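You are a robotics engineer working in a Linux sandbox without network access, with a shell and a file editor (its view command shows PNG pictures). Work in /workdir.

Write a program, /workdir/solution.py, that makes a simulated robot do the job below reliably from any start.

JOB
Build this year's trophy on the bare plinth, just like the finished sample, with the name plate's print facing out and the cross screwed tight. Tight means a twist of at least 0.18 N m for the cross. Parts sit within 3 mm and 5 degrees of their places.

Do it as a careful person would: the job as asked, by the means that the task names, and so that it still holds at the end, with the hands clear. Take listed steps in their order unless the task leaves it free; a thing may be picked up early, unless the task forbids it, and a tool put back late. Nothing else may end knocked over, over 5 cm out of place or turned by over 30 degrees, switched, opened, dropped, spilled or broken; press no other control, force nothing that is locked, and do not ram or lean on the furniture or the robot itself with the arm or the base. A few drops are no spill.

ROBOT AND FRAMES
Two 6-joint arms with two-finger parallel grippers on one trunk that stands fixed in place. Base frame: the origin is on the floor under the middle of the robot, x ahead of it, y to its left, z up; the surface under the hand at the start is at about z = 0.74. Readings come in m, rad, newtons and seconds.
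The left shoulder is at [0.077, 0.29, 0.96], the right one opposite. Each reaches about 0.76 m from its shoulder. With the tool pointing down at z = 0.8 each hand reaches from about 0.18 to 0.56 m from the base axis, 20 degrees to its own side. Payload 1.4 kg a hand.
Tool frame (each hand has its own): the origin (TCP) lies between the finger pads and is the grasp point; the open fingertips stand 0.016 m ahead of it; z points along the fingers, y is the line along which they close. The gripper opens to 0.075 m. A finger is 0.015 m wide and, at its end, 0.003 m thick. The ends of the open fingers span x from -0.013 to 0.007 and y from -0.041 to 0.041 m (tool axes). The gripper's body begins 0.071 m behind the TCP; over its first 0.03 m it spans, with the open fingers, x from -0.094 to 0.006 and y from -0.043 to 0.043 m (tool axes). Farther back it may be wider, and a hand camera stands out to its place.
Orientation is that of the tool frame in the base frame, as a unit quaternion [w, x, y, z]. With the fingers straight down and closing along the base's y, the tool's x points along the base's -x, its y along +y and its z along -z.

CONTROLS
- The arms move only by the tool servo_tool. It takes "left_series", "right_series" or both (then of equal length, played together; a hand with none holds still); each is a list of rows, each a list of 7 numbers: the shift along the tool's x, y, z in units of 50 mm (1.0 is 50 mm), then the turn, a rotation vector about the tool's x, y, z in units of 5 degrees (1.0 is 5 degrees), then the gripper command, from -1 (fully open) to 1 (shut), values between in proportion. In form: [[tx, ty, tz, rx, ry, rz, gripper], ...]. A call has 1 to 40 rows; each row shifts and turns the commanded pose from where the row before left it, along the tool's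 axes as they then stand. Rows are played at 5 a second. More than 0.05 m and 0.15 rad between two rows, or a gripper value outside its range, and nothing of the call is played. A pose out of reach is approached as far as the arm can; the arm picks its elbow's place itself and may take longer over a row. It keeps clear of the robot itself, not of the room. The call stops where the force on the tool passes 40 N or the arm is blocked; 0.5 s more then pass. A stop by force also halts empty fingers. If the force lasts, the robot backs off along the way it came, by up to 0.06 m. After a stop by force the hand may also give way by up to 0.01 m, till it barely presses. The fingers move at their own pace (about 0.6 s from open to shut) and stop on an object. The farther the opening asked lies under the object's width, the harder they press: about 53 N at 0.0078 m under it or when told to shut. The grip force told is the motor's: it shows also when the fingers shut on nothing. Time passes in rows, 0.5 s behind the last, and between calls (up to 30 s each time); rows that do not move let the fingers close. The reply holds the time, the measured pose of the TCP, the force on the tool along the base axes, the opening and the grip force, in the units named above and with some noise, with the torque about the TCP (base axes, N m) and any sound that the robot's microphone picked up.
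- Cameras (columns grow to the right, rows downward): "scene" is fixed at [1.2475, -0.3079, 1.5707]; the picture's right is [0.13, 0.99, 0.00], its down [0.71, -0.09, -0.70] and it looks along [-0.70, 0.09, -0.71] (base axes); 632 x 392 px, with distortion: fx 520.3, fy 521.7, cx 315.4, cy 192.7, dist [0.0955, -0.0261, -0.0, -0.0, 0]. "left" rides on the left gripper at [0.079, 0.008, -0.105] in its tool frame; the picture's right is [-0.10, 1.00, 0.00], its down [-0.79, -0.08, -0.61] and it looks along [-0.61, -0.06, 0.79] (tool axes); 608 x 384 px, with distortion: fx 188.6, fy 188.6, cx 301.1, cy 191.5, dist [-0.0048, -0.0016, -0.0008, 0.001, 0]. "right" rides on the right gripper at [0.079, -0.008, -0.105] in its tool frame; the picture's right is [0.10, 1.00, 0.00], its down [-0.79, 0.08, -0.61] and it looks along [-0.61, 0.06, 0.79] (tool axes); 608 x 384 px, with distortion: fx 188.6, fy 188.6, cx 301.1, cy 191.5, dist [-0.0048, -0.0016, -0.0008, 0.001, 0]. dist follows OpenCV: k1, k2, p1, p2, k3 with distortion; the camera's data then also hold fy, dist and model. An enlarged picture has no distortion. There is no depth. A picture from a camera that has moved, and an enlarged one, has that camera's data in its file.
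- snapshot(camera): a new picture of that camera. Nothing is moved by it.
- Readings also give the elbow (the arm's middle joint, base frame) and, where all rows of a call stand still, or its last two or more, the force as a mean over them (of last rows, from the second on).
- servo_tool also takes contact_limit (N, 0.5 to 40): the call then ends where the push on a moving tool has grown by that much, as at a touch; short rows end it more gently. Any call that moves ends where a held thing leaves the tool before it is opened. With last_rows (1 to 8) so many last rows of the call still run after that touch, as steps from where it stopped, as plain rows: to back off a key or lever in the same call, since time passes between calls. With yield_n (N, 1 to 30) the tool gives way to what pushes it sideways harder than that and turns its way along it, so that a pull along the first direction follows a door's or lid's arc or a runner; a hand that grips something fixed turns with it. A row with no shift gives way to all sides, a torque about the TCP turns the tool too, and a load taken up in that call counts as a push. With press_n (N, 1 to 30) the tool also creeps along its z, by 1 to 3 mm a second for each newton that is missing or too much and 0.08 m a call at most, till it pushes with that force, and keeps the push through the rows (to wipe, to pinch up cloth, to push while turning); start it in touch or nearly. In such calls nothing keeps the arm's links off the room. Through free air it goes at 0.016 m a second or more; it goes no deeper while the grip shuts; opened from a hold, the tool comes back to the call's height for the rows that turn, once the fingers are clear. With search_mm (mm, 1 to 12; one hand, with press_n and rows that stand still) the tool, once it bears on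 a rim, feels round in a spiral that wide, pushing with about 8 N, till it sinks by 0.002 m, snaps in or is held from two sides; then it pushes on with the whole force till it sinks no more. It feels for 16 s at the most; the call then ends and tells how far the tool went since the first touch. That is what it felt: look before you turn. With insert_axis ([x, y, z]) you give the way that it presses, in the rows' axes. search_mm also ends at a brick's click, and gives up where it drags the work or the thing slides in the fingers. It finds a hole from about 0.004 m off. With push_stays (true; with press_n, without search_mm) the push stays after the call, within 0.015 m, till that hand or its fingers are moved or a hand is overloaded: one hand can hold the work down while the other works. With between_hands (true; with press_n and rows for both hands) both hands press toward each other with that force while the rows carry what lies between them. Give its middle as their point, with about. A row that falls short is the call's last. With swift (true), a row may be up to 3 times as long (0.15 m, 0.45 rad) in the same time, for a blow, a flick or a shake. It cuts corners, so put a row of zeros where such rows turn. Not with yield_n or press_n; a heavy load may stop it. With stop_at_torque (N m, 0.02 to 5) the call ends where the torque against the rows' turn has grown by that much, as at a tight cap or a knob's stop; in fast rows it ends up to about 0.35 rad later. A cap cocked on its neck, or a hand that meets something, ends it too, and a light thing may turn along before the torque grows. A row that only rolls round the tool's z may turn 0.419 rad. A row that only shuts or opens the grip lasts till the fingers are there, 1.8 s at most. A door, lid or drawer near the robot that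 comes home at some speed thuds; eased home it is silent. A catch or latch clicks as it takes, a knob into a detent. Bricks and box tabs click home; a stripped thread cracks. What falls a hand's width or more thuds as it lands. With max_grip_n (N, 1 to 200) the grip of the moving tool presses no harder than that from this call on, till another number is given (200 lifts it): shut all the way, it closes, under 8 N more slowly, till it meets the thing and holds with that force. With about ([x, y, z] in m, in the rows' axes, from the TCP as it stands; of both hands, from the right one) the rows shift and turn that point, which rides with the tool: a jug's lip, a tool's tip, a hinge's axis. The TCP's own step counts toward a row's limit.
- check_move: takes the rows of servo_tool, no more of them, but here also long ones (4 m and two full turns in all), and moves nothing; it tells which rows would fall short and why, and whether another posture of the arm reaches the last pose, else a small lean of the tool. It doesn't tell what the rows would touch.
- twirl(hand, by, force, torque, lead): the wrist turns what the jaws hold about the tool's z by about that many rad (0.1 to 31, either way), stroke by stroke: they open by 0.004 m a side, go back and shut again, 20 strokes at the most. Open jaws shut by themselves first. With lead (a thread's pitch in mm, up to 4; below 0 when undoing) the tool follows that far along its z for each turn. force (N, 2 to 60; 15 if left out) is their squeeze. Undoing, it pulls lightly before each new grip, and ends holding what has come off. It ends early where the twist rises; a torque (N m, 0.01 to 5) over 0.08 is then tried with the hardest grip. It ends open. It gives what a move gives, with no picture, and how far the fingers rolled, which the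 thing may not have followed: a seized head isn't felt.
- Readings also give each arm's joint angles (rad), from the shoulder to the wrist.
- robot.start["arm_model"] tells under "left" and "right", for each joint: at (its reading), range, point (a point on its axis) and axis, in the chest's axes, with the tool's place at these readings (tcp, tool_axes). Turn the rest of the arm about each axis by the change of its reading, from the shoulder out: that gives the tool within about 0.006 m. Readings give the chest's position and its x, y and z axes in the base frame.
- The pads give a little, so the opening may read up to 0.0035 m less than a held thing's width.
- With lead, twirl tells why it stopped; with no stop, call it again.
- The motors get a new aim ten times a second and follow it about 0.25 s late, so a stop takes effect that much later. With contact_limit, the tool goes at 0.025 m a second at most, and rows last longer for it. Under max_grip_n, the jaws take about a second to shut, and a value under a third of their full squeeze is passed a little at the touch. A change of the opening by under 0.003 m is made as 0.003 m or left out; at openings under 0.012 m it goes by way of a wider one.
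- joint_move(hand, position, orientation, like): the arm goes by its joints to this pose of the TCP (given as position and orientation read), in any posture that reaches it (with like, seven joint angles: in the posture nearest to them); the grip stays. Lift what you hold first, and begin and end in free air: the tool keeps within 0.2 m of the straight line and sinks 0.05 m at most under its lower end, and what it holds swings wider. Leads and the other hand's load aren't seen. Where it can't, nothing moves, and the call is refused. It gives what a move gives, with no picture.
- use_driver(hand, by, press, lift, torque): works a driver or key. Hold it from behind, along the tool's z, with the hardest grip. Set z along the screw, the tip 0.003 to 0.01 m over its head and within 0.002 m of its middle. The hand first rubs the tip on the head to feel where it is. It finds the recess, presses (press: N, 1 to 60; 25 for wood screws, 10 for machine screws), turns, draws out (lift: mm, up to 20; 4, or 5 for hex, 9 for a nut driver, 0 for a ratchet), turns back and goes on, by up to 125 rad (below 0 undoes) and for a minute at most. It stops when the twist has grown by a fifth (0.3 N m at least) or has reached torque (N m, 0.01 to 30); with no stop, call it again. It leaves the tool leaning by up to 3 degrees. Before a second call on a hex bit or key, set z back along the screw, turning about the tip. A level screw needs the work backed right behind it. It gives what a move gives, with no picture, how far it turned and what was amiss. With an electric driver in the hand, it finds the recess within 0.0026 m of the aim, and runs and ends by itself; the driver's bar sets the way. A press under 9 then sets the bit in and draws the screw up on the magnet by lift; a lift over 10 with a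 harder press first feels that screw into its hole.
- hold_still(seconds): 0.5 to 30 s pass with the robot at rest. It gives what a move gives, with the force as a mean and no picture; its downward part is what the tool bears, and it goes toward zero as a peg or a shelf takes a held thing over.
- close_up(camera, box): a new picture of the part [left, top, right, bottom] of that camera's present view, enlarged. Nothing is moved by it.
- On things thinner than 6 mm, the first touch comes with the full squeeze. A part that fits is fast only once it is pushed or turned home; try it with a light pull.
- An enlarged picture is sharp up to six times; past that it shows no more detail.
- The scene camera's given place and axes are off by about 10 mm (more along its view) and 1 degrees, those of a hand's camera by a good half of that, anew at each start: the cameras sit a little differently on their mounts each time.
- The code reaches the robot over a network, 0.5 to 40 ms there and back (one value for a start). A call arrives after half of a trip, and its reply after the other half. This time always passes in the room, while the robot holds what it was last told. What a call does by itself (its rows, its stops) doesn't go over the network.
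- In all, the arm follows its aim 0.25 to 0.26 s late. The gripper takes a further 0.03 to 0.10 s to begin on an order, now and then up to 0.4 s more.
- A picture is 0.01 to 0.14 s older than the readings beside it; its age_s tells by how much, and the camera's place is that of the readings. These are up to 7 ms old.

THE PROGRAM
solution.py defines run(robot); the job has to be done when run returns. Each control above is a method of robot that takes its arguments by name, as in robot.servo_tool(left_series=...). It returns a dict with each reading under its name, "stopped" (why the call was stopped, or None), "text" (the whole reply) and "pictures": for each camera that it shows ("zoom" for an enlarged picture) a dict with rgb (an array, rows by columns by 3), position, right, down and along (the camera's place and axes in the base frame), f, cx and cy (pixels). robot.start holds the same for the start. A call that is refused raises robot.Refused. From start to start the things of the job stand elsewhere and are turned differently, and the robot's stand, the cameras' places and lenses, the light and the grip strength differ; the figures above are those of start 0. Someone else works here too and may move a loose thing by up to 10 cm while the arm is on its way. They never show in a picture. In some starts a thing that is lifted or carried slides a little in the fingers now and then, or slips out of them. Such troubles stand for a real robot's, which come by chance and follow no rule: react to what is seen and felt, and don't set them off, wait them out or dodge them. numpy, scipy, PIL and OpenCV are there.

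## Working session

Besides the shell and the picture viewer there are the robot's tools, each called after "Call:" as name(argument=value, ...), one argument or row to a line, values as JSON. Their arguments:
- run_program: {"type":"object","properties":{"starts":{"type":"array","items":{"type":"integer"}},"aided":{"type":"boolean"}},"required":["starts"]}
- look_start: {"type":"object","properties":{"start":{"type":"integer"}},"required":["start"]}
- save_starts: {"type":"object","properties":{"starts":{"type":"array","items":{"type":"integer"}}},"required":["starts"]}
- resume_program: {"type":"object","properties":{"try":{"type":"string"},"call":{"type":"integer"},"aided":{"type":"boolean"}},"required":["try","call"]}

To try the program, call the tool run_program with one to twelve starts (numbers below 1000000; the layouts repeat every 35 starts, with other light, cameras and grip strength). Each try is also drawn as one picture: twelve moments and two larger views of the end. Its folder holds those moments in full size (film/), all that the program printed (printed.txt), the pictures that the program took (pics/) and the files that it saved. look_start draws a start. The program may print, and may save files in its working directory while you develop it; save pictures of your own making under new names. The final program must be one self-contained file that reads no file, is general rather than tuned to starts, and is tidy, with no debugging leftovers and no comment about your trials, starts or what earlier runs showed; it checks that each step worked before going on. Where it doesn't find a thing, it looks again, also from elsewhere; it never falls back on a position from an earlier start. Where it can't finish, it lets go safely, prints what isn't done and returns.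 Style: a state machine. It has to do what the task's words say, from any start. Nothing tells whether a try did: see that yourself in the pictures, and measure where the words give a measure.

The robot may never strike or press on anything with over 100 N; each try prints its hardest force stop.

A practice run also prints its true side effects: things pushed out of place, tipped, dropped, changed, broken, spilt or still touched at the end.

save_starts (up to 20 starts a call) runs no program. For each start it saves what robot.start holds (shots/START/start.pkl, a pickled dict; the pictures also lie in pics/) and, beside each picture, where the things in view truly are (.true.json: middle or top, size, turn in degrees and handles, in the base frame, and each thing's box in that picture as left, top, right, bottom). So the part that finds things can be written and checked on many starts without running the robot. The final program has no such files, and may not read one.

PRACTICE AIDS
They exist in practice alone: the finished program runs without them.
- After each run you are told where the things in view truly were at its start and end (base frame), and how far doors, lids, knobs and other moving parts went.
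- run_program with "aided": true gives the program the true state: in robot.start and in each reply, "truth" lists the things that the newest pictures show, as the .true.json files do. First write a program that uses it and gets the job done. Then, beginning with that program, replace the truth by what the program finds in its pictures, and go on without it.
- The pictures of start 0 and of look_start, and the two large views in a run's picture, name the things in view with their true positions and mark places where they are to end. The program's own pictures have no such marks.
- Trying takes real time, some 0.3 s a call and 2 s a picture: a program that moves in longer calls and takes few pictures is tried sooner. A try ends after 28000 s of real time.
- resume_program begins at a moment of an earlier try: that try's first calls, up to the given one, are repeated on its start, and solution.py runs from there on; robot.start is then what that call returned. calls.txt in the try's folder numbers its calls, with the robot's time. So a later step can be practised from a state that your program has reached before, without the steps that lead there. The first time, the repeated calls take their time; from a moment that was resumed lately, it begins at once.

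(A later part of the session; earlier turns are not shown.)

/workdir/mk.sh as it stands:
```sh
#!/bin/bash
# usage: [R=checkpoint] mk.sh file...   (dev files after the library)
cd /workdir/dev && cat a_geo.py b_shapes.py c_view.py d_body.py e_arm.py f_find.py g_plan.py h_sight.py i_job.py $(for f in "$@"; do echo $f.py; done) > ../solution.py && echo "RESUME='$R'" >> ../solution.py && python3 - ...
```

```bash
cd /workdir && cat dev/i_job.py
```

```text
# ---------------------------------------------------------------- the job

CARRYING_GRIP, HARDEST_GRIP = 30, 200       # newtons
HOLDING_DOWN = 22                           # newtons on the plinth while the cross is turned
TIGHT = 0.3                                 # N m as read, well above what the job asks
HOVER = 6 * MM                              # things are aligned this far above their way in
PATIENCE = 14                               # troubles with one thing before the job is given up


class State(Enum):
    CALIBRATE = auto()
    SURVEY = auto()
    CHOOSE = auto()
    READ_PLATE = auto()
    PICK = auto()
    ROUTE = auto()
    SET_DOWN = auto()
    INSERT_PLATE = auto()
    THREAD = auto()
    START_CROSS = auto()
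    VERIFY = auto()
    TIGHTEN = auto()
    INSPECT = auto()
    RECOVER = auto()
    FINISH = auto()
    DONE = auto()


class Job:
    """The state machine. Each state is a method that returns the next state or raises Trouble."""

    def __init__(self, robot):
        self.robot = robot
        self.arms = [Arm(robot, side) for side in ("left", "right")]
        self.arms[0].other, self.arms[1].other = self.arms[::-1]
        self.bench = Bench()
        self.lookout = Lookout(self.arms, self.bench)
        self.state = State.CALIBRATE
        self.name = None            # the thing that is being worked on
        self.arm = self.arms[0]     # the arm that works on it
        self.hold = None            # its pose in that hand, while it is held
        self.width = 0.0            # the opening with which it was taken
        self.engaged = False        # it is on the rod or in the slot, though still held
        self.unsure = False         # it has left the hand and has not been seen since
        self.seen_plinth = None     # the plinth's pose as that arm reckons places
        self.tight = False
        self.faults = []            # the things that the last inspection did not find in place
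        self.picks, self.misses, self.troubles = Counter(), Counter(), Counter()

    def run(self):
        while self.state is not State.DONE:
            checkpoint(self, self.state.name + '_' + str(self.name))
            note('==', self.state.name, self.name)
            try:
                self.state = getattr(self, self.state.name.lower())()
            except (Trouble, self.robot.Refused) as trouble:
                print("Trouble in %s: %s" % (self.state.name, trouble))
                note('TROUBLE',trouble)
                self.troubles[self.name] += 1
                self.state = State.RECOVER if self.troubles[self.name] < PATIENCE + 3 else State.FINISH

    @property
    def held(self):
        """The pose of the thing in the hand."""
        return self.arm.tool @ self.hold

    @property
    def hopeless(self):
        return max(self.troubles[self.name], self.picks[self.name]) >= PATIENCE

    # -------- finding

    def calibrate(self):
        self.lookout.calibrate()
        return State.SURVEY

    def survey(self):
        self.lookout.survey(list(SHAPES))
        return State.CHOOSE

    def choose(self):
        bench = self.bench
        name = next((name for name in SHAPES if name not in bench.built), None)
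        if self.hopeless and (name is None or name == self.name):
            return State.FINISH
        if name is None:
            return State.INSPECT if self.tight else State.TIGHTEN
        self.name = name
        if name not in bench.loose:
            self.lookout.survey([name], bench.last_seen.get(name, bench.plinth)[:3, 3])
        if name not in bench.loose:
            self.unsure = name in bench.fallen
            raise Trouble("the %s was not found" % name)
        return State.READ_PLATE if name == "name plate" and name in bench.fallen else State.PICK

    def read_plate(self):
        self.lookout.read_print(self.name)
        return State.PICK

    # -------- taking and leaving

    def pick(self):
        """Comes down on the thing, measures it twice on the way, closes the fingers and lifts it."""
        bench, name = self.bench, self.name
        self.picks[name] += 1
        grasps = [grasp for frame in lookalikes(name, bench.loose[name]) for grasp in plan_grasps(self.arms, bench, name, frame)]
        if not grasps:
            del bench.loose[name]
            raise Trouble("no hand can get at the %s" % name)
        _, arm, frame, hold, opening = min(grasps, key=lambda grasp: grasp.cost + self.troubles[name] * self.lookout.random.random())
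        self.arm, tool = arm, frame @ inverse(hold)
        bench.enter(name, frame)
        note('pick',name,arm.side,lean_of(tool)/DEG,heading_of(tool)/DEG,_,opening,'up',frame[2,:3],'at',frame[:3,3],'pad',apply(inverse(hold),PAD_POINT)/MM)
        self.lookout.rest(arm.other, bench.obstacles())
        arm.set_opening(opening)
        arm.go(arm.posture(shifted(tool, APPROACH * UP)), bench.obstacles())
        self.lookout.scan(arm)
        if bench.loose.get(name) is not frame or arm.clearance(arm.posture(tool), bench.beside(name, frame)[0], alone=True)[0] < 0.002:
            return State.CHOOSE
        if not self.sight_loose(0.012, 0.06) and arm.sees(arm.joints, apply(frame, SHAPES[name].corners), bench.things([name])).all():
            del bench.loose[name]
            self.lookout.scan(arm)
            raise Trouble("the %s is not where it was" % name)
        tool = bench.loose[name] @ inverse(hold)
        if not workable(arm, [tool], (0, APPROACH), 0.0)[0]:
            return State.CHOOSE
        arm.glide([shifted(tool, lift * UP) for lift in (0.034, 0.004)])
        self.sight_loose(0.003, 0.03)
        note('settle',arm.settle(bench.loose[name] @ inverse(hold), gauge_of((0.0012, 0.0012, 0.0008)), PAD_POINT))
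        if np.ptp(SHAPES[name].points @ frame[2, :3]) < 0.006:
            arm.sink(arm.tool[:3, 3], 2 * SKIM)
        self.take()
        return State.ROUTE

    def sight_loose(self, shift, swing):
        """Measures anew where the thing lies, before the hand takes it. False if it is not seen."""
        bench, name = self.bench, self.name
        frame = bench.loose[name]
        seen = self.lookout.measure(self.arm, name, frame, shift, looseness(name, frame, swing))
        if seen is not None:
            bench.enter(name, levelled(name, seen))
            if np.linalg.norm(turn_vector(seen[:3, :3].T @ frame[:3, :3])) > 0.2:
                raise Trouble("the %s lies otherwise than it seemed" % name)
        return seen is not None

    def take(self):
        """Closes the fingers on the thing and lifts it until its camera sees all of it."""
        arm, bench, name = self.arm, self.bench, self.name
        arm.set_opening(0, max_grip_n=CARRYING_GRIP)
        frame = bench.loose.pop(name)
        hold, self.width = inverse(arm.tool) @ frame, arm.opening
        across = apply(hold, SHAPES[name].points)[:, 1]
        note('closed',arm.opening/MM,np.ptp(across)/MM)
        if not 0.001 < arm.opening < np.ptp(across) + 0.003:
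            raise Trouble("the fingers did not close on the %s" % name)
        self.hold, arm.weight = shifted(hold, (0, -(across.min() + across.max()) / 2, 0)), SHAPES[name].weight
        if name == "name plate" and name not in bench.fallen:
            bench.fallen.add(name)
            bench.enter("holder", frame)
        for lift in (APPROACH, 0.03, 0.03):
            arm.glide([shifted(arm.tool, lift * UP)])
            if arm.sees(arm.joints, apply(self.held, SHAPES[name].corners), opening=0.2, alone=True).all():
                break

    def check_hold(self):
        """Measures how the thing sits in the fingers."""
        arm, shape = self.arm, SHAPES[self.name]
        for shift, swing in ((0.003, 0), (0.008, 0), (0.008, 0.2), (0.008, -0.2), (0.008, 0.45), (0.008, -0.45)):
            slid = pose(turn([0, swing, 0]), PAD_POINT) @ pose(None, -PAD_POINT) @ self.hold
            seen = self.lookout.measure(arm, self.name, arm.tool @ slid, shift, 13 * shift, 1.1)
            if seen is not None:
                self.hold = inverse(arm.tool) @ seen
                arm.load = np.c_[apply(self.hold, shape.middle)[None], np.linalg.norm(shape.points - shape.middle, axis=1).max()]
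                return
        raise Trouble("the %s is not seen in the hand" % self.name)

    def route(self):
        """Decides what is to be done with the thing in the hand."""
        self.check_hold()
        if not deliverable(self.arm, self.bench, self.name, self.hold[None], self.width, 0.4)[0]:
            return State.SET_DOWN
        return {"name plate": State.INSERT_PLATE, "cross": State.START_CROSS}.get(self.name, State.THREAD)

    def release(self):
        self.bench.last_seen[self.name] = self.held
        self.unsure = np.linalg.norm((self.held - self.bench.plinth @ goal_on_plinth(self.name))[:2, 3]) < 0.02
        self.hold, self.engaged = None, False
        self.arm.load, self.arm.weight = None, 0.0
        self.arm.set_opening(self.width + 0.016)

    def set_down(self):
        """Leaves the thing on free table, where it can be taken better."""
        arm, bench, name = self.arm, self.bench, self.name
        frame = plan_relay(arm, bench, name, self.hold)
        tool = frame @ inverse(self.hold)
        note('relay',frame[:3,3],lean_of(tool)/DEG,heading_of(tool)/DEG)
        self.lookout.rest(arm.other, bench.obstacles())
        arm.go(arm.posture(shifted(tool, APPROACH * UP)), bench.obstacles())
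        with suppress(Trouble):
            self.check_hold()
        if np.trace(self.held[:3, :3].T @ frame[:3, :3]) < 2.5:
            raise Trouble("the %s sits otherwise in the hand than it seemed" % name)
        tool = frame @ inverse(self.hold)
        arm.glide([shifted(tool, 0.008 * UP)], free=True)
        note('settle',arm.settle(shifted(tool, 0.006 * UP), gauge_of((0.005, 0.005, 0.003), 0.1), PAD_POINT))
        arm.sink(frame[:3, 3], 0.01)
        self.release()
        if not usual(name, frame):
            bench.fallen.add(name)
        peek(self,name)
        arm.glide([shifted(arm.tool, APPROACH * UP)])
        self.lookout.scan(arm)
        return State.CHOOSE

    def enter(self, sight, tolerances, yaw, depth):
        """Aligns the held thing over its way in and lowers it by the shoulder alone.

        sight tells the thing's pose at the way in and its height above that. Returns what it tells afterwards.
        After repeated misses the aim goes round the measured place, which may be a little off.
        """
        arm, misses = self.arm, self.misses[self.name]
        aside = np.interp(misses, (1, 2, 10), (0, 0.0005, 0.0008)) * level(2.4 * (misses - 2))
        for _ in range(9):
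            goal, height = sight()
            entry = arm.posture(shifted(goal, aside) @ inverse(self.hold))
            gauge = gauge_of((*tolerances, 0.002), yaw, arm.linkage.jacobian(entry, goal[:3, 3])[:3, 1])
            hover = arm.linkage.forward(entry + HOVER * arm.shoulder_lift(entry, goal[:3, 3]))
            miss = gauge @ np.r_[(hover @ self.hold - self.held)[:3, 3], turn_vector(hover[:3, :3] @ arm.tool[:3, :3].T)]
            if np.linalg.norm(miss[:2]) < 1.4 and np.abs(miss[2:]).max() < 1.8:
                arm.sink(goal[:3, 3], height + depth)
                return sight()
            note('settle',arm.settle(hover, gauge, self.hold[:3, 3]))
        raise Trouble("the %s did not come to rest over its place" % self.name)

    # -------- the name plate

    def sight_slot(self, shift=0.003):
        """The plate's pose at the slot's mouth, as the carrying arm reckons places, and how far it is above that.

        Close to the brass rim the plate's edges are unclear, so its hold is renewed only higher up.
        """
        arm, into, plinth = self.arm, inverse(self.arm.camera), self.seen_plinth
        view = arm.look(np.vstack([apply(plinth, PLINTH_POINTS), apply(self.held, PLATE.corners)]), 1.1)
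        height = apply(inverse(plinth), self.held[:3, 3])[2]
        foot = [apply(into @ self.held, block((-2, 2), (-36, 36), (-1, max(1, -height / MM))))] if height < 0.005 else []
        plate = fit_thing(view, PLATE, into @ self.held, 0.002, 0.02, arm.finger_covers() + foot)
        slot = fit_plinth(view, into @ plinth, shift, 0.015, arm.finger_covers() + [apply(plate.frame, PLATE.points)])
        note('slot',plate.support,slot.support,'miss',(twist(inverse(slot.frame @ pose(None, (SLOT_X, 0, 0))) @ plate.frame)/MM).round(1),'hold',(twist(inverse(into@self.held)@plate.frame)/MM).round(1),fit=(PLATE.pieces,plate.frame),f2=(PLINTH_FACE,slot.frame),f3=(SLOT_RIM,slot.frame),f4=(SLOT,slot.frame))
        if plate.support < 0.5 or slot.support < 0.6:
            self.bench.plinth_lost = slot.support < 0.6
            raise Trouble("the name plate or its slot was not found in the picture")
        if not foot:
            self.hold = arm.mount @ plate.frame
        self.seen_plinth = arm.camera @ slot.frame
        return self.seen_plinth @ pose(None, (SLOT_X, 0, 0)), (inverse(slot.frame) @ plate.frame)[2, 3]

    def insert_plate(self):
        """Stands the plate in its slot. Where it lands on the rim instead, it is lifted and aligned anew."""
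        arm, bench = self.arm, self.bench
        self.lookout.rest(arm.other, bench.obstacles())
        arm.load, self.seen_plinth = None, bench.plinth
        arm.go(arm.posture(bench.plinth @ pose(None, (SLOT_X, 0, 0.04)) @ inverse(self.hold)), bench.obstacles())
        self.check_hold()
        mouth, height = self.sight_slot(0.008)
        for _ in range(5):
            arm.glide([shifted(mouth @ inverse(self.hold), 0.012 * UP)], free=True)
            mouth, height = self.enter(self.sight_slot, (0.0005, 0.0006), 0.007, 0.003)
            arm.glide([shifted(mouth @ inverse(self.hold), -(SLOT_DEPTH + 0.003) * UP)], 0.002)
            mouth, height = self.sight_slot()
            if height < -SLOT_DEPTH / 2:
                break
            self.misses[self.name] += 1
        else:
            raise Trouble("the name plate did not go into its slot")
        self.release()
        arm.glide([shifted(arm.tool, APPROACH * UP)])
        peek(self,'name plate')
        return State.VERIFY

    # -------- the rod

    def sight_rod(self, seen_plinth):
        """Where the rod's tip is, as the carrying arm reckons places, and how far the held part's foot is above it.

        Each camera tells how far the part is from the rod across its line of sight; the two look from different sides.
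        """
        arm, watcher, shape, bench = self.arm, self.arm.other, SHAPES[self.name], self.bench
        lowest = STACK_HEIGHTS.get(self.name, STACK_HEIGHTS["neck"])
        region = np.vstack([apply(self.held, shape.corners), apply(bench.plinth, max(lowest, 0.12) * UP)])
        planes, text = [], ''
        for looker in (arm, watcher):
            view, into = looker.look(region, 1.3), inverse(looker.camera)
            hand, covers = into @ arm.tool, looker.finger_covers()
            if looker is watcher:
                hand = fit_hand(view, hand, arm.opening, shape, self.hold, covers).frame
                covers += [apply(hand, piece) for piece in fingers(arm.opening)]
            fit = max((fit_thing(view, shape, hand @ self.hold, shift, 0.03, covers) for shift in (0.002, 0.005)),
                      key=lambda fit: fit.support)
            covers += [apply(fit.frame, shape.points)]
            plinth, doubt = (seen_plinth, 0.003) if looker is watcher else (into @ bench.plinth, 0.008)
            rod = fit_rod(view, plinth, lowest, doubt, covers) if self.name in STACK else fit_tip(view, plinth, doubt, covers)
            normal = unit(np.cross(rod.frame[:3, 2], rod.frame[:3, 3]))
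            note(fit=(shape.pieces,fit.frame),fit2=(ROD if self.name in STACK else ROD_TIP,rod.frame));text+='%.2f %.2f %s '%(fit.support,rod.support,(twist(inverse(into@self.held)@fit.frame)/MM).round(0))
            if fit.support < 0.5 or rod.support < 0.35:
                note(text)
                raise Trouble("the %s or the rod was not found in the %s picture" % (self.name, looker.side))
            planes.append(np.r_[looker.camera[:3, :3] @ normal, normal @ fit.frame[:3, 3], normal @ fit.frame[:3, 2]])
            if looker is arm:
                self.hold = arm.mount @ fit.frame
        planes = np.array(planes)
        offset, tilt = np.linalg.solve(planes[:, :2], planes[:, 3:]).T
        ray, eye = inverse(seen_plinth)[:3, :3] @ fit.frame[:3, 3], inverse(seen_plinth)[:3, 3]
        height = eye[2] + ray[2] * ((offset - eye[:2]) @ ray[:2]) / (ray[:2] @ ray[:2]) - ROD_LENGTH
        note('sight',(offset/MM).round(1),height/MM,'tilt',(tilt/DEG).round(1),text)
        return pose(turn([tilt[1], -tilt[0], 0]) @ self.held[:3, :3], self.held[:3, 3] - np.r_[offset, height]), height

    def headings_at_tip(self, asides):
        """Those of the headings, counted from straight out, with which the arm can hold its part over the rod's tip."""
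        tip = self.bench.plinth @ pose(None, ROD_LENGTH * UP)
        headings = outward_of(self.arm, tip) + np.asarray(asides)
        fine = workable(self.arm, [carrying(tip, self.hold, heading) for heading in headings], (0.04, 0, -0.01))
        return headings[fine] if fine.any() else np.array([outward_of(self.arm, tip)])

    def put_on_tip(self, headings, depth, least):
        """Brings the held part over the rod and, watched by the other arm, down on it by at least so much."""
        arm, bench = self.arm, self.bench
        tip, heading = bench.plinth @ pose(None, ROD_LENGTH * UP), headings[self.troubles[self.name] % min(3, len(headings))]
        self.lookout.rest(arm.other, bench.obstacles())
        arm.go(arm.posture(shifted(carrying(tip, self.hold, heading), 0.04 * UP)), bench.obstacles())
        self.check_hold()
        tool = carrying(tip, self.hold, heading)
        postures = arm.posture(np.array([shifted(tool, lift * UP) for lift in (0.02, 0.06, -0.04, -0.1)]))
        seen_plinth = self.lookout.watch(arm.other, heading, postures[arm.linkage.slack(postures) > 0])
        arm.glide([shifted(tool, 0.016 * UP)], free=True)
        for _ in range(4):
            tip, height = self.enter(lambda: self.sight_rod(seen_plinth), (0.0005, 0.0005), 0.02, depth)
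            if height < -least:
                self.engaged = True
                return tip, height
            self.misses[self.name] += 1
            arm.glide([shifted(tip @ inverse(self.hold), HOVER * UP)], 0.004)
        raise Trouble("the %s did not go on the rod" % self.name)

    def back_off(self):
        self.arm.glide([shifted(self.arm.tool, 0.015 * UP - 0.04 * level(heading_of(self.arm.tool)))])

    def thread(self):
        arm, bench, name = self.arm, self.bench, self.name
        tip, height = self.put_on_tip(self.headings_at_tip((0, 0.2, -0.2)), 0.008, 0.003)
        arm.load = None
        arm.lower(shifted(tip, height * UP) @ inverse(self.hold), ROD_LENGTH + height - STACK_HEIGHTS[name], bench.obstacles(STACK))
        self.release()
        self.back_off()
        return State.VERIFY

    def in_place(self, arm, plinth, name):
        """Does this arm see the thing in its place? Until it is tight, the cross may still stand high."""
        yaw = bearing(self.bench.last_seen[name][:3, 0]) - bearing(self.bench.plinth[:3, 0]) if name == "cross" else 0.0
        miss = self.lookout.misplacement(arm, plinth, name, yaw)
        if miss is None:
            return False
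        rise = 0.009 if name == "cross" and not self.tight else 0.0025
        return np.linalg.norm(miss[:2]) < 0.005 and -0.003 < miss[2] < rise and np.linalg.norm(miss[3:6 if name == "name plate" else 5]) < 0.12

    def verify(self):
        """Looks whether the thing that has left the hand is in its place; if not, looks again from the front."""
        bench, name, lookout = self.bench, self.name, self.lookout
        arm = self.arm if name == "name plate" else self.arm.other
        bench.built = [other for other in bench.built if other != name] + [name]
        fine = False
        if arm.sees(arm.joints, apply(bench.plinth, PLINTH_POINTS)).mean() > 0.6:
            with suppress(Trouble):
                fine = self.in_place(arm, lookout.measure_plinth(arm), name)
        if not (fine or any(self.in_place(each, lookout.face_trophy(each), name) for each in (arm, arm.other))):
            bench.built.remove(name)
            self.unsure = False
            raise Trouble("the %s is not in its place" % name)
        self.unsure = False
        return State.CHOOSE

    # -------- the cross

    def screwing(self, cross, hold, start, end):
        """The postures that turn the held cross between two headings and follow its thread."""
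        return self.arm.posture(np.array([carrying(shifted(cross, THREAD_PITCH * (heading - start) / (2 * np.pi) * UP), hold, heading)
                                          for heading in np.linspace(start, end, 2 + int(abs(end - start) / (4 * DEG)))[1:]]))

    def start_cross(self):
        """Sets the cross on the rod's thread and gives it a first turn."""
        arm, bench = self.arm, self.bench
        headings = self.headings_at_tip(np.arange(30, -41, -10) * DEG)
        tip, height = self.put_on_tip(headings, 0.006, 0.001)
        self.lookout.rest(arm.other, bench.obstacles())
        note('first yaw',bearing(self.held[:3,0])/DEG,bearing(bench.plinth[:3,0])/DEG);peek(self,'cross')
        arm.move(self.screwing(shifted(tip, (height - 0.0015) * UP), self.hold, heading_of(arm.tool), headings[-1]), 0.006)
        self.release()
        self.back_off()
        peek(self,'cross')
        return State.VERIFY

    def hold_down(self, arm, sweep):
        bench = self.bench
        tool = plan_hold_down(arm, bench, sweep)
        arm.set_opening(0.0, max_grip_n=CARRYING_GRIP)
        arm.go(arm.posture(shifted(tool, APPROACH * UP)), bench.obstacles())
        tool = shifted(tool, (arm.camera @ self.lookout.measure_plinth(arm) - bench.plinth)[:3, 3])
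        arm.glide([shifted(tool, 0.003 * UP)])
        arm.glide([shifted(tool, -0.002 * UP)], 0.004)
        arm.press(FINGER_CORNERS[0], -HOLDING_DOWN * UP)
        note('pressed',(arm.tool-tool)[:3,3]/MM,arm.force)

    def find_cross(self, cross, shift):
        seen = self.lookout.measure(self.arm, "cross", cross, shift, (0.01, 0.01, 0.1))
        if seen is None:
            self.unsure = True
            raise Trouble("the cross is not seen on the rod")
        return followed(cross, seen, CROSS.middle)

    def stroke(self, cross, first, last, lean):
        """Grips the cross by its square top and turns it until the hand has the last heading or the cross is tight."""
        arm = self.arm
        count=arm.settle(turning_grip(cross, first, lean), gauge_of((0.001, 0.001, 0.0009)), PAD_POINT)
        arm.set_opening(0, max_grip_n=HARDEST_GRIP)
        width, hold, first = arm.opening, inverse(arm.tool) @ cross, heading_of(arm.tool)
        if not 0.007 < width < 0.012:
            raise Trouble("the fingers did not close on the top of the cross")
        marks, log = np.linspace(first, last, 2 + int(abs(first - last) / (20 * DEG))), []
        for start, end in zip(marks, marks[1:]):
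            arm.follow(self.screwing(shifted(cross, THREAD_PITCH * (start - first) / (2 * np.pi) * UP), hold, start, end), 0.006)
            self.bench.last_seen["cross"] = followed(cross, arm.tool @ hold, CROSS.middle)
            log.append((arm.twist, (arm.opening - width) / MM))
            self.tight = arm.twist > 1.5 * TIGHT or arm.twist > TIGHT and arm.opening > width + 0.0005
            if self.tight:
                break
        note('stroke',count,first/DEG,heading_of(arm.tool)/DEG,width/MM,np.array(log).T.ravel(),(cross[2,3]-self.bench.plinth[2,3])/MM)
        arm.play([arm.easy_aim])
        arm.set_opening(POST_OPENING)

    def tighten(self):
        """Turns the cross a quarter turn at a time, while the other hand holds the plinth down."""
        bench = self.bench
        cross = standing(*apply(bench.plinth, (ROD_LENGTH - 0.004) * UP), bearing(bench.last_seen["cross"][:3, 0]))
        arm, lean, headings = plan_strokes(self.arms, bench, cross)
        self.arm = arm
        self.lookout.rest(arm.other, bench.obstacles())
        arm.set_opening(POST_OPENING)
        arm.go(arm.posture(turning_grip(cross, headings.mean(), lean, 0.03)), bench.obstacles())
        cross = self.find_cross(cross, 0.008)
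        self.hold_down(arm.other, arm.posture(np.array([turning_grip(cross, heading, lean) for heading in headings[::5]])))
        arm.glide([turning_grip(cross, headings.mean(), lean, 0.004)])
        for count in range(34):
            first = headings[-1] - (headings[-1] - bearing(cross[:3, 0])) % (90 * DEG)
            arm.move(arm.posture(np.array([turning_grip(cross, heading, lean, 0.004)
                                           for heading in np.linspace(heading_of(arm.tool), first, 20)])), 0.02, free=True)
            cross = self.find_cross(cross, 0.003)
            self.stroke(cross, first + wrap(4 * (bearing(cross[:3, 0]) - first)) / 4, headings[0], lean)
            cross = bench.last_seen["cross"]
            if self.tight: peek(self,'cross')
            if self.tight:
                break
        else:
            raise Trouble("the cross turns without getting tight")
        for each in (arm, arm.other):
            each.glide([shifted(each.tool, APPROACH * UP)])
        return State.INSPECT

    # -------- ending

    def inspect(self):
        """Looks at the plate, the top of the stack and the cross, and from a second side at whatever seems amiss."""
        self.faults = ["name plate", "crown", "cross"]
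        for arm in self.arms:
            if self.faults:
                plinth = self.lookout.face_trophy(arm)
                self.faults = [name for name in self.faults if not self.in_place(arm, plinth, name)]
        if "name plate" in self.faults:
            self.name = "name plate"
            self.bench.built.remove(self.name)
            raise Trouble("the name plate is not in its slot")
        if "cross" in self.faults:
            self.tight = False
            raise Trouble("the cross is not down on the crown")
        return State.FINISH

    def recover(self):
        """Frees both hands and decides where to take the work up again."""
        if self.troubles[self.name] > STOP_AFTER: return State.DONE
        peek(self,self.name)
        arm, bench = self.arm, self.bench
        arm.play([arm.easy_aim] * 3)
        if self.hold is not None and (self.engaged or arm.opening < 0.5 * self.width):
            self.release()
        if self.hold is None:
            arm.set_opening(max(arm.opening + 0.01, 0.04))
        for each in (arm, arm.other):
            if workable(each, [each.tool], (0.03,), 0.0)[0]:
                each.glide([shifted(each.tool, 0.03 * UP)], free=True)
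        if bench.plinth is None:
            return State.CALIBRATE
        if bench.plinth_lost:
            self.lookout.find_plinth_again()
        if self.hold is None:
            if self.name in STACK or self.name == "cross":
                bench.fallen.add(self.name)
            return State.VERIFY if self.unsure and not self.hopeless else State.CHOOSE
        return State.SET_DOWN if self.hopeless or self.troubles[self.name] % 4 == 3 else State.ROUTE

    def finish(self):
        """Lets go of anything that is still held, as low as it can, takes the hands away and tells what is not done."""
        if self.hold is not None:
            with suppress(Trouble, self.robot.Refused):
                height = apply(self.held, SHAPES[self.name].points)[:, 2].min() - self.bench.table
                self.arm.lower(self.arm.tool, height, self.bench.things())
            with suppress(self.robot.Refused):
                self.release()
        for arm in self.arms:
            with suppress(Trouble, self.robot.Refused):
                self.lookout.rest(arm, self.bench.obstacles())
        undone = ["the %s is not in its place" % name for name in SHAPES if name not in self.bench.built or name in self.faults]
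        undone += [] if self.tight else ["the cross is not screwed tight"]
        print("Not done: " + "; ".join(undone) if undone else "The trophy is built and its cross is tight.")
        return State.DONE
```

```bash
cd /workdir && cat dev/x_dev.py dev/x_truth.py dev/e28.py dev/e20.py dev/x_common.py
```

```text
import pickle,os,time,traceback
np.set_printoptions(precision=2,suppress=True,linewidth=200)
DEV=dict(calls=0,shots=[],t0=time.time())
def LOG(*a):
    if 'solution' in globals().get('__file__','solution'): print(*a,file=open('log.txt','a'))
    else: print(*a)
class Counted:
    def __init__(s,r): s.r=r;s.start=r.start;s.Refused=r.Refused
    def __getattr__(s,n):
        def f(**k):
            if n=='servo_tool' and DEV.get('slip') is not None:
                key=DEV['slip'][0]+'_series';R=k.get(key,())
                if len(R)>=8:
                    i=int(DEV['slip'][1]*(len(R)-4))
                    for r in R[i:i+3]: r[6]=max(-1,1-2*(DEV['slip'][2]+.008)/WIDEST)
                    LOG('   DROP at row %d of %d'%(i,len(R)));DEV['slip']=None
            DEV['calls']+=1;x=getattr(s.r,n)(**k)
            if x.get('stopped') or 'sound' in x['text'].lower(): print('   !',DEV['calls'],x.get('stopped'),[l for l in x['text'].split('\n') if 'sound' in l.lower()])
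            for t in x.get('truth',()): DEV.setdefault('T',{})[t['name']]=t
            return x
        return f
    def __reduce__(s): return (int,())
def note(*a,shot=None,**k):
    if shot:
        A,p=shot;DEV['shots'].append(dict(pic={k:v for k,v in p.items() if k!='rgb'},jpg=cv2.imencode('.png',p['rgb'])[1],side=A.side,links=A.links,camera=A.camera,mount=A.mount,w=A.opening,call=DEV['calls'],colour=A.table_colour,fits=[],notes=[]));return
    text=' '.join('%.2f'%x if isinstance(x,float) else str(x) for x in a)
    if k and DEV['shots']: DEV['shots'][-1]['fits']+=list(k.values());DEV['shots'][-1]['notes'].append(text)
    if a: LOG('%d[%d]'%(DEV['calls'],len(DEV['shots'])-1),text)
def checkpoint(J,label):
    for A in J.arms: A.reply={k:v for k,v in A.reply.items() if k!='pictures'}
    pickle.dump((J.__dict__ and flat(J),DEV['calls'],DEV.get('T')),open('ck_%04d_%s.pkl'%(DEV['calls'],label.replace(' ','_')),'wb'))
class Pk(pickle.Pickler):
    def persistent_id(s,o): return o.__name__ if isinstance(o,type) and globals().get(o.__name__) is o and o.__module__==__name__ else None
class Up(pickle.Unpickler):
    def persistent_load(s,n): return globals()[n]
def flat(J):
    import io;b=io.BytesIO();Pk(b).dump(J);return b.getvalue()
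def restore(path,robot):
    if '*' in path:
        import glob
        return restore(min(glob.glob(path),key=lambda p:sum(np.abs(np.array(A.reply[A.side+'_joint angles'])-robot.start[A.side+'_joint angles']).sum() for A in restore(p,None).arms)),robot)
    import io;b,DEV['calls'],DEV['T']=pickle.load(open(path,'rb'));J=Up(io.BytesIO(b)).load()
    for A in J.arms: A.robot=robot;A.__dict__.setdefault("weight",0.)
    return J
def run(robot):
    robot=Counted(robot);DEV['T']={t['name']:t for t in robot.start.get('truth',())}
    try: main(robot)
    except Exception: traceback.print_exc()
    pickle.dump(DEV['shots'],open('shots.pkl','wb'));pickle.dump(DEV.get('nudges'),open('nudges.pkl','wb'));print('real time %.0f'%(time.time()-DEV['t0']))
def weigh(A,name):
    if not WEIGH: return
    A.ease();q=A.joints;r=[]
    for s in (1,-1,1,-1,1,-1):
        A.follow([q+s*np.array([0,0,.012,.02,0,0])],.01);A.play([A.aim]*2);r.append(A.aim-A.motors-SAG)
    A.move([q]);g=-A.linkage.weight_torques(q,1.)/STIFFNESS
    print('   weigh',name,'model %.2f'%A.weight,'J3,J4:',(np.mean(r,0)/g)[2:4])
WEIGH=False
_restore=restore
def restore(path,robot):
    J=_restore(path,robot);d=J.bench.__dict__
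    d.setdefault('fallen',set());J.__dict__.setdefault('misses',Counter())
    if 'holder' in J.bench.loose or d.pop('holder_empty',0): d['fallen'].add('name plate')
    return J

def true_frame(n,t,table=.74):
    x,y,z=t['centre'];yaw=t['yaw']*DEG
    if n=='cross': return standing(x,y,z+table-.74,yaw)@pose(turn([t['tilt']*DEG,0,0]))@pose(None,(0,0,-.02))
    if n in('name plate','holder'): return standing(x,y,table+.003,yaw+np.pi/2)
    if n in('bare plinth','finished trophy'): return standing(x,y,table+.03,yaw+np.pi/2)@pose(None,(.008,0,0))
    return standing(x,y,table)
def fill(B,T,plinth=False):
    P=true_frame('bare plinth',T['bare plinth'])
    if plinth: B.plinth=P
    d=B.plinth[:3,3]-P[:3,3]
    for n,t in T.items():
        if n in SHAPES and n not in B.built: B.loose[n]=shifted(true_frame(n,t),d)
    B.sample=true_frame('finished trophy',T['finished trophy']) if 'finished trophy' in T else shifted(P,(.4,.08,0))
    B.bare=(GRID[:,1]>P[1,3]-.6)&(GRID[:,1]<P[1,3]+.6)&(GRID[:,0]>P[0,3]-.22)
    B.clutter=[prism(P[0,3]+.225,P[1,3]+.29,.785,.04,.08),prism(P[0,3]+.37,P[1,3]-.49,.93,radius=.06)]
def compare(B,T):
    for n in ['bare plinth','finished trophy',*SHAPES]:
        f={'bare plinth':B.plinth,'finished trophy':B.sample}.get(n,B.loose.get(n))
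        if n not in T or f is None: print('   cmp',n,'found' if f is not None else 'MISSING','' if n in T else 'no truth');continue
        t=true_frame(n,T[n]);print('   cmp',n,((f-t)[:3,3]/MM).round(0),'%.0f'%(turn_vector(f[:3,:3]@t[:3,:3].T)[2]/DEG),end=';')
    print('\n   clutter',np.array(B.clutter))
STOP_AFTER=6
def peek(J,n):
    T={t['name']:t for t in J.robot.snapshot(camera='scene').get('truth',())}
    LOG('      truth',[(t['centre'],t['yaw'],t['tilt']) for t in (T.get(n),) if t])
_choose=Job.choose
Job.choose=lambda J: State.DONE if 'name plate' in J.bench.built else _choose(J)
def main(robot):
    if RESUME: J=restore(RESUME,robot);J.robot=robot;J.run();return
    J=Job(robot);J.calibrate();B=J.bench;L=J.lookout;L.survey(list(SHAPES));rng=np.random.default_rng(int(B.plinth[0,3]*1e7))
    n=J.name='name plate';J.pick();A=J.arm;J.check_hold();p0=J.held[:3,3]
    u=rng.random()
    if u<.6:
        A.glide([shifted(A.tool,rng.uniform((-.008,-.008,-.02),(.008,.008,.03)))],.004)
        A.set_opening(J.width+.016);A.set_opening(0);J.state=State.ROUTE
    else:
        DEV['slip']=A.side,rng.uniform(.1,.7),J.width;L.rest(A.other,B.obstacles());J.state=State.INSERT_PLATE
    J.run();print('picks',J.picks[n],'calls',DEV['calls'],B.built)
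STOP_AFTER=5
def peek(J,n):
    if not DEV.get('T'): return
    T={t['name']:t for t in J.robot.snapshot(camera='scene').get('truth',())}
    LOG('      truth',[(t['centre'],t['yaw'],t['tilt']) for t in (T.get(n),T.get('bare plinth')) if t])
def main(robot):
    if RESUME: J=restore(RESUME,robot);J.robot=robot
    else: J=Job(robot)
    J.run()

import pickle
np.set_printoptions(precision=4,suppress=True,linewidth=200)
def obstacles(T):
    O=[prism(.55,0,.74,1.2,1.6)]
    for n,t in T.items():
        x,y,z=t['centre'];s=t['size'];yaw=t['yaw']*DEG
        if n in('bare plinth','finished trophy'):
            O+=[prism(x,y,.77 if n[0]=='b' else .8,s[0],s[1],yaw),prism(x+.01*np.cos(yaw+np.pi/2),y+.01*np.sin(yaw+np.pi/2),t['foot_top_z'][1],radius=.004 if n[0]=='b' else .025)]
        elif n=='cross': O.append(prism(x,y,.76,radius=.022))
        elif n in PROFILES: O.append(prism(x,y,t['foot_top_z'][1],radius=s[0]/2))
        else: O.append(prism(x,y,t['foot_top_z'][1],s[0],s[1],yaw))
    return O
def parkq(A):
    sg=np.sign(A.linkage.base[1])
    return A.posture(pose(leaning(sg*.7,.3),(0.26,sg*.47,0.98)))
```

```bash
cd /workdir && cp -r dev bak/dev_7 && ./mk.sh x_truth x_dev e28 && cat dev/g_plan.py
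```

```text
# ---------------------------------------------------------------- the table, and ways to take things

TABLE = 0.74
TALLEST = 0.25              # nothing on the table stands higher than this
GRID = np.mgrid[0.14:0.87:0.04, -0.72:0.73:0.04].reshape(2, -1).T       # places at which the table is looked at
POST_OPENING = 26 * MM      # lets the fingers swing freely about the top of the cross
APPROACH = 0.045            # the hand comes straight down from this far above a grasp
SKIM = 1.5 * MM             # the fingertips are aligned no lower than this over what a thing lies on
LEANS = np.arange(-24, 64, 3) * DEG


def footprint(points):
    """The least upright box around some points."""
    (x, y), (length, width), degrees = cv2.minAreaRect(np.float32(points[:, :2]) * 1000)
    return prism(x * MM, y * MM, points[:, 2].max(), length * MM, width * MM, degrees * DEG)


def solid(shape, frame):
    """The obstacle that a thing makes."""
    points = apply(frame, shape.points)
    if (isinstance(shape, TurnedPart) or shape is CROSS) and abs(frame[2, 2]) > 0.95:
        return prism(*frame[:2, 3], points[:, 2].max(), radius=shape.radius)
    return footprint(points)


def in_front(piece, points, eye):
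    """Is the eye on a piece's side of that face of its box which parts it best from some points?"""
    faces = np.r_[np.eye(3), -np.eye(3)]
    extents = np.max(piece @ faces.T, 0)
    best = np.argmax(np.min(points @ faces.T, 0) - extents)
    return faces[best] @ eye < extents[best]


class Bench:
    """What is known of the table and the things on it."""

    def __init__(self):
        self.table = TABLE
        self.bare = np.zeros(len(GRID), bool)       # where the table's top has been seen
        self.plinth = self.sample = None
        self.plinth_lost = False
        self.loose = {}                             # poses of the things that lie on the table
        self.last_seen = {}                         # their last known poses, which outlast a loss
        self.built = []                             # names of the things that are in place on the plinth
        self.fallen = set()                         # names of the things that may lie anyhow; the plate once it is out
        self.clutter = []                           # obstacles for whatever else was seen

    def enter(self, name, frame):
        self.loose[name] = self.last_seen[name] = frame
        place = np.r_[apply(frame, self.shapes[name].middle)[:2], self.table]
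        self.clutter = [thing for thing in self.clutter if distances([thing], place) > 0.005]

    def add_clutter(self, obstacle):
        """Of two estimates of one thing, the lower one is kept."""
        same = [thing for thing in self.clutter if np.linalg.norm(thing[:2] - obstacle[:2]) < 0.025]
        self.clutter = [thing for thing in self.clutter if np.linalg.norm(thing[:2] - obstacle[:2]) >= 0.025]
        self.clutter.append(min(same + [obstacle], key=lambda thing: thing[2]))

    @property
    def shapes(self):
        """What each thing looks like on the table."""
        return {**AT_REST, **{name: SHAPES[name] for name in self.fallen}}

    @property
    def grid(self):
        return np.c_[GRID, np.full(len(GRID), self.table)]

    def room(self):
        """The table, and walls to either side beyond which there may be anything."""
        sides = np.r_[GRID[self.bare, 1], -0.62, 0.5]
        return [prism(0.5, 0, self.table, 1.4, 3.0), prism(0.5, sides.min() - 0.5, 2.0, 2.0, 1.0),
                prism(0.5, sides.max() + 0.5, 2.0, 2.0, 1.0)]

    def unknown(self):
        """The obstacles while it is not known what stands where."""
        return self.obstacles() + [prism(0.8, 0, self.table + TALLEST, 0.9, 3.0), prism(0.5, 0, self.table + 0.06, 1.0, 3.0)]

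    def covers(self, camera, name, points):
        """The other things that may hide some points from a camera, in the camera's frame."""
        solids = [(frame, piece) for other, frame in self.loose.items() if other != name
                  for piece in (self.shapes[other].pieces if other == "holder" else [self.shapes[other].points])]
        solids += [(self.plinth, np.vstack(placed(other))) for other in self.built
                   if other != name and (name not in self.built or other == "name plate")]
        if name not in self.built:
            solids += [(self.plinth, piece) for piece in PLINTH_BLOCK + ROD]
        solids = [apply(inverse(camera) @ frame, piece) for frame, piece in solids
                  if in_front(piece, apply(inverse(frame), points), apply(inverse(frame), camera[:3, 3]))]
        return [piece for piece in solids if piece[:, 2].min() > 0.005]

    def floors(self, place):
        """The obstacles on which a thing near a place may lie, by name."""
        found = {"table": self.room()[0], "plinth": footprint(apply(self.plinth, PLINTH_POINTS))}
        if "holder" in self.loose:
            found["holder"] = footprint(apply(self.loose["holder"], HOLDER))
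        return {name: floor for name, floor in found.items() if distances([floor], np.r_[place[:2], self.table]) < 0.04}

    def trophies(self, without=()):
        """The obstacles that the plinth, what is built on it and the sample make."""
        found = []
        for plinth, names in ((self.plinth, set(self.built) - set(without)), (self.sample, SHAPES)):
            if plinth is not None:
                found += [footprint(apply(plinth, PLINTH_POINTS))] * (plinth is self.sample or "plinth" not in without)
                found += [solid(SHAPES[name], plinth @ goal_on_plinth(name)) for name in names]
        if self.plinth is not None and "rod" not in without:
            found.append(prism(*apply(self.plinth, ROD_LENGTH * UP), radius=ROD_RADIUS))
        return found

    def things(self, without=()):
        return (self.clutter + self.trophies(without)
                + [solid(self.shapes[name], frame) for name, frame in self.loose.items() if name not in without])

    def obstacles(self, without=()):
        return self.room() + self.things(without)

    def beside(self, name, frame):
        """The obstacles around a thing, and apart from them those beneath it."""
        lowest = apply(frame, SHAPES[name].points)[:, 2].min()
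        under, floor = min(self.floors(frame[:3, 3]).items(), key=lambda item: abs(item[1][2] - lowest))
        floors = [np.r_[each[:2], min(each[2], lowest), each[3:]] for each in (floor, self.room()[0])]
        return self.things([name, under]) + self.room()[1:], floors

    def free_spots(self, name):
        near = cdist(GRID, GRID) < 0.06
        return self.grid[(near @ self.bare.astype(int) >= 7) & (distances(self.things([name]), self.grid) > 0.05)]


def pinching(point, floor, heading, lean):
    """The tool's pose with its pads over a point and its lowest corner at a height."""
    axes = leaning(heading, lean)
    position = point - axes @ PAD_POINT
    position[2] = floor - np.min(FINGER_CORNERS @ axes[2])
    return pose(axes, position)


def heading_of(tool):
    return wrap(bearing(tool[:3, 1]) - np.pi / 2)


def lean_of(tool):
    return float(np.arctan2(-tool[2, 0], -tool[2, 2]))


def carrying(frame, hold, heading):
    """The tool's pose that holds a thing at a pose, turned about the thing's upright to give a heading."""
    swing = heading - heading_of(frame @ inverse(hold))
    return pose(turn(swing * UP) @ frame[:3, :3], frame[:3, 3]) @ inverse(hold)


def outward_of(arm, frame):
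    return bearing(frame[:3, 3] - arm.linkage.base)


def workable(arm, tools, lifts, slack=0.07):
    """For each tool pose: does the arm reach it at all these heights above it?"""
    lifted = np.stack([shifted(np.array(tools), lift * UP) for lift in lifts], 1)
    return arm.linkage.slack(arm.posture(lifted)).min(1) > slack


def odd_grasp_choices(name, frame, outward):
    """The grasps on a thing that is tipped over: pinches along a nearly level line, at some heights (mm) on its own axis."""
    shape, (x, y, z) = SHAPES[name], frame[:3, :3].T
    floor = apply(frame, shape.points)[:, 2].min() + SKIM
    if name == "name plate":
        pinches = [(WIDEST, y, (24, 30, 17, 10, 4)), (0.05, z, (17,)), (0.022, x, (26,))]
    elif name == "cross":
        pinches = [(0.048, x, (26,)), (0.058, z, (20,)), (POST_OPENING, y, (26,))]
    else:
        lines = [unit(np.cross(z, UP))] if abs(z[2]) < 0.95 else [unit(np.cross(z, level(outward + aside))) for aside in np.arange(6) * 30 * DEG]
        pinches = [(min(WIDEST, 2 * shape.radius + 0.016), line, ((shape.belly if z[2] < -0.9 else shape.waist) / MM,)) for line in lines]

    def choice(point, line, lean, extra):
        axes = leaning(bearing(line) - np.pi / 2, lean)
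        axes = turn(np.arcsin(line[2]) * np.cross(axes[:, 1], UP)) @ axes
        position = point - axes @ PAD_POINT
        position[2] = max(position[2], floor - np.min(FINGER_CORNERS @ axes[2]))
        tool = pose(axes, position)
        return tool, 2 * abs(angle_between(axes[:, 2], -z) - 42 * DEG) + abs(wrap(heading_of(tool) - outward)) + extra

    return [(opening, [choice(apply(frame, height * MM * UP), sign * line, lean, 0.7 * rank)
                       for rank, height in enumerate(heights) for sign in (1, -1) for lean in LEANS])
            for opening, line, heights in pinches if abs(line[2]) < 0.75]


def grasp_choices(name, frame, outward):
    """Families of tool poses that take a resting thing: the opening that they need, and each pose with its cost."""
    place = frame[:3, 3]

    def family(point, floor, headings, best_lean, weight, extra=0.0):
        return [(pinching(point, floor, heading, lean), weight * abs(lean - best_lean * DEG) + abs(wrap(heading - outward)) + extra)
                for lean in LEANS for heading in headings]

    if not usual(name, frame):
        return odd_grasp_choices(name, frame, outward)
    if name == "name plate":
        ahead = bearing(frame[:3, 0]) + np.array([0, np.pi])
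        return [(WIDEST, family(place, place[2] + 18 * MM, ahead, 39, 4) + family(place, place[2] + 27 * MM, ahead, 39, 4, 2)),
                (0.022, family(place, place[2] + 20 * MM, ahead + np.pi / 2, 24, 2, 1))]
    if name == "cross":
        along = bearing(frame[:3, 2]) + np.array([0, np.pi])
        bar, middle = apply(frame, [26 * MM * UP, CROSS.middle])
        return [(0.048, family(bar, bar[2] - 4.5 * MM, along, -6, 4)),
                (0.058, family(middle, bar[2] - 4.5 * MM, along + np.pi / 2, 30, 2, 1))]
    part, headings = STACK[name], outward + np.arange(-135, 136, 15) * DEG
    return [(min(WIDEST, part.width + 0.016), family(place, place[2] + part.pinch, headings, 44, 6)
             + family(place, place[2] + part.waist - 0.001, headings[7:12], 44, 6, 2))]


def deliverable(arm, bench, name, holds, opening, caution=1.0):
    """For each way of holding a thing: can the arm bring it to its place on the plinth?"""
    if name == "name plate":
        tools = bench.plinth @ goal_on_plinth(name) @ np.linalg.inv(holds)
        good = workable(arm, tools, (0, 0.05), 0.07 * caution)
        good &= (tools @ arm.mount)[:, 2, 3] > bench.plinth[2, 3] + 0.02 * caution
        for lift in (0, 0.03):
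            postures = arm.posture(shifted(tools[good], lift * UP))
            good[good] = arm.clearance(postures, bench.obstacles([name]), opening, alone=True) > 0.006 * caution
        return good
    tip = bench.plinth @ pose(None, ROD_LENGTH * UP)
    tools = [carrying(tip, hold, outward_of(arm, tip)) for hold in holds]
    least, most = (60, 180) if name == "cross" else (33, 68)
    steep = np.array([least < lean_of(tool) / DEG < most and abs(tool[2, 1]) < 0.3 for tool in tools])
    return steep & workable(arm, tools, (0.04, 0, -0.01) if name == "cross" else (0.04, 0, -0.05))


def layable(name, hold, opening):
    """The rests (rank and upward direction) in which a hand can leave a thing that it holds so."""
    spheres, ups = hand_spheres(opening), stable_ups(name, -hold[2, :3])
    lowest = np.min(apply(inverse(hold), spheres[:, :3]) @ ups.T - spheres[:, 3:], 0) - np.min(SHAPES[name].points @ ups.T, 0)
    return [(rank, up) for rank, up in enumerate(ups) if lowest[rank] > -0.002 and hold[2, :3] @ up < -0.3]


Grasp = namedtuple("Grasp", "cost arm frame hold opening")


def plan_grasps(arms, bench, name, frame):
    """The ways to take a thing, the best first. Those that lead straight to its place come before all others."""
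    grasps, shape = [], SHAPES[name]
    marks, (things, floors) = apply(frame, (shape.middle + shape.corners) / 2), bench.beside(name, frame)
    for arm in arms:
        for opening, choices in grasp_choices(name, frame, outward_of(arm, frame)):
            tools, costs = map(np.array, zip(*choices))
            keep = workable(arm, tools, (0, APPROACH), 0.015)
            if not keep.any():
                continue
            tools, holds, postures = tools[keep], np.linalg.inv(tools[keep]) @ frame, arm.posture(tools[keep])
            gaps = np.minimum(*(arm.clearance(arm.posture(shifted(tools, lift * UP)), things, opening, alone=True)
                                for lift in (0, APPROACH)))
            heights = arm.clearance(postures, floors, opening, alone=True)
            hidden = sum(weight * ~arm.sees(arm.posture(shifted(tools, lift * UP)), marks, things, opening, True).all(1)
                         for lift, weight in ((APPROACH, 4), (0.004, 2)))
            detours = np.array([0 if direct else 2 + min([rank for rank, _ in layable(name, hold, opening)], default=9)
                                for hold, direct in zip(holds, deliverable(arm, bench, name, holds, opening))])
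            reach = np.linalg.norm(frame[:2, 3] - arm.linkage.base[:2])
            cramped = (250 * np.maximum(0.02 - gaps, 0) + 60 * np.maximum(0.08 - arm.linkage.slack(postures), 0)
                       + 500 * np.maximum(0.003 - heights, 0))
            costs = costs[keep] + cramped + hidden + 3 * reach + 10 * detours
            grasps += [Grasp(costs[index], arm, frame, holds[index], opening)
                       for index in np.flatnonzero((gaps > 0.003) & (heights > 0.0005))]
    return sorted(grasps, key=lambda grasp: grasp.cost)


def plan_relay(arm, bench, name, hold):
    """A pose on free table in which the arm can leave a thing, for a better grasp."""
    arms, opening, trials = (arm, arm.other), min(arm.opening + 0.016, WIDEST), []
    taken_along = {"name plate": (1, 0, -1), "cross": UP}.get(name, -UP)
    for _, up in layable(name, hold, opening):
        rest = resting(SHAPES[name], Rotation.align_vectors([UP], [up])[0].as_matrix())
        frames = np.array([standing(*spot, yaw) @ rest for spot in bench.free_spots(name) for yaw in np.arange(0, 360, 20) * DEG]
                          ).reshape(-1, 4, 4)
        frames = frames[workable(arm, frames @ inverse(hold), (0, APPROACH), 0.12)]
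        postures = arm.posture(frames @ inverse(hold))
        gaps = arm.clearance(postures, bench.things([name]) + bench.room()[1:], opening, True)
        fine = (gaps > 0.015) & (arm.clearance(postures, bench.room()[:1], opening, True) > -0.003)
        frames, gaps = frames[fine], gaps[fine]
        costs = [min(6 * abs(np.linalg.norm(frame[:2, 3] - each.linkage.base[:2]) - 0.42)
                     + np.hypot(*way[:2]) * abs(wrap(bearing(way) - outward_of(each, frame))) for each in arms)
                 + 0.5 * abs(wrap(heading_of(frame @ inverse(hold)) - outward_of(arm, frame))) - 50 * min(gap, 0.04)
                 for frame, way, gap in zip(frames, frames[:, :3, :3] @ taken_along, gaps)]
        trials += [grasp for index in np.argsort(costs)[:10] for grasp in plan_grasps(arms, bench, name, frames[index])[:1]]
    if not trials:
        raise Trouble("there is no free place to put the %s" % name)
    return min(trials, key=lambda grasp: grasp.cost).frame


def turning_grip(cross, heading, lean, lift=0.0):
    """The tool's pose on the top of the cross as it stands on the rod."""
    return pinching(cross[:3, 3], cross[2, 3] + 33 * MM + lift, heading, lean)


def plan_strokes(arms, bench, cross):
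    """The arm, the lean and the range of headings that leave most room for quarter turns of the cross."""
    best = []
    for arm, lean in ((arm, lean) for arm in arms for lean in np.array([55, 62, 69]) * DEG):
        headings = outward_of(arm, cross) + np.arange(-70, 71, 5) * DEG
        postures = arm.posture(np.array([turning_grip(cross, heading, lean) for heading in headings]))
        gaps = arm.clearance(postures, bench.obstacles(SHAPES), POST_OPENING, alone=True)
        room = np.minimum(np.minimum(2 * arm.linkage.slack(postures), 0.3), np.nan_to_num(gaps) * 25)
        best += [(room[low:low + 21].min() - 0.002 * abs(low - 4) - 0.3 * (lean - 55 * DEG), arm, lean, headings[low:low + 21])
                 for low in range(9)]
    room, *choice = max(best, key=lambda choice: choice[0])
    if room < -0.08:
        raise Trouble("neither arm can turn the cross")
    return choice


def plan_hold_down(arm, bench, sweep):
    """The pose in which a shut hand bears on the plinth, clear of the other arm's postures."""
    points = apply(bench.plinth, block((-8, -35), (-46, 46), (0,)))
    choices = [(pinching(point, point[2], outward_of(arm, bench.plinth) + aside, lean), abs(lean - 0.6) + abs(aside) / 2 + index // 2)
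               for index, point in enumerate(points) for lean in np.arange(20, 61, 5) * DEG for aside in np.arange(-70, 71, 10) * DEG]
    tools, costs = map(np.array, zip(*choices))
    keep = workable(arm, tools, (0, APPROACH))
    gaps = np.inf
    for lift in (0.012, APPROACH):
        postures = arm.posture(shifted(tools[keep], lift * UP))
        gaps = np.minimum(gaps, np.minimum(arm.clearance(postures, bench.obstacles(), 0.0, alone=True) + 0.01,
                                           arm.apart(postures, arm.other, sweep, 0.0)))
    if not np.any(gaps > 0.012):
        raise Trouble("the %s hand has no room to hold the plinth down" % arm.side)
    return tools[keep][np.argmin(costs[keep] - 200 * np.minimum(gaps, 0.021))]
```

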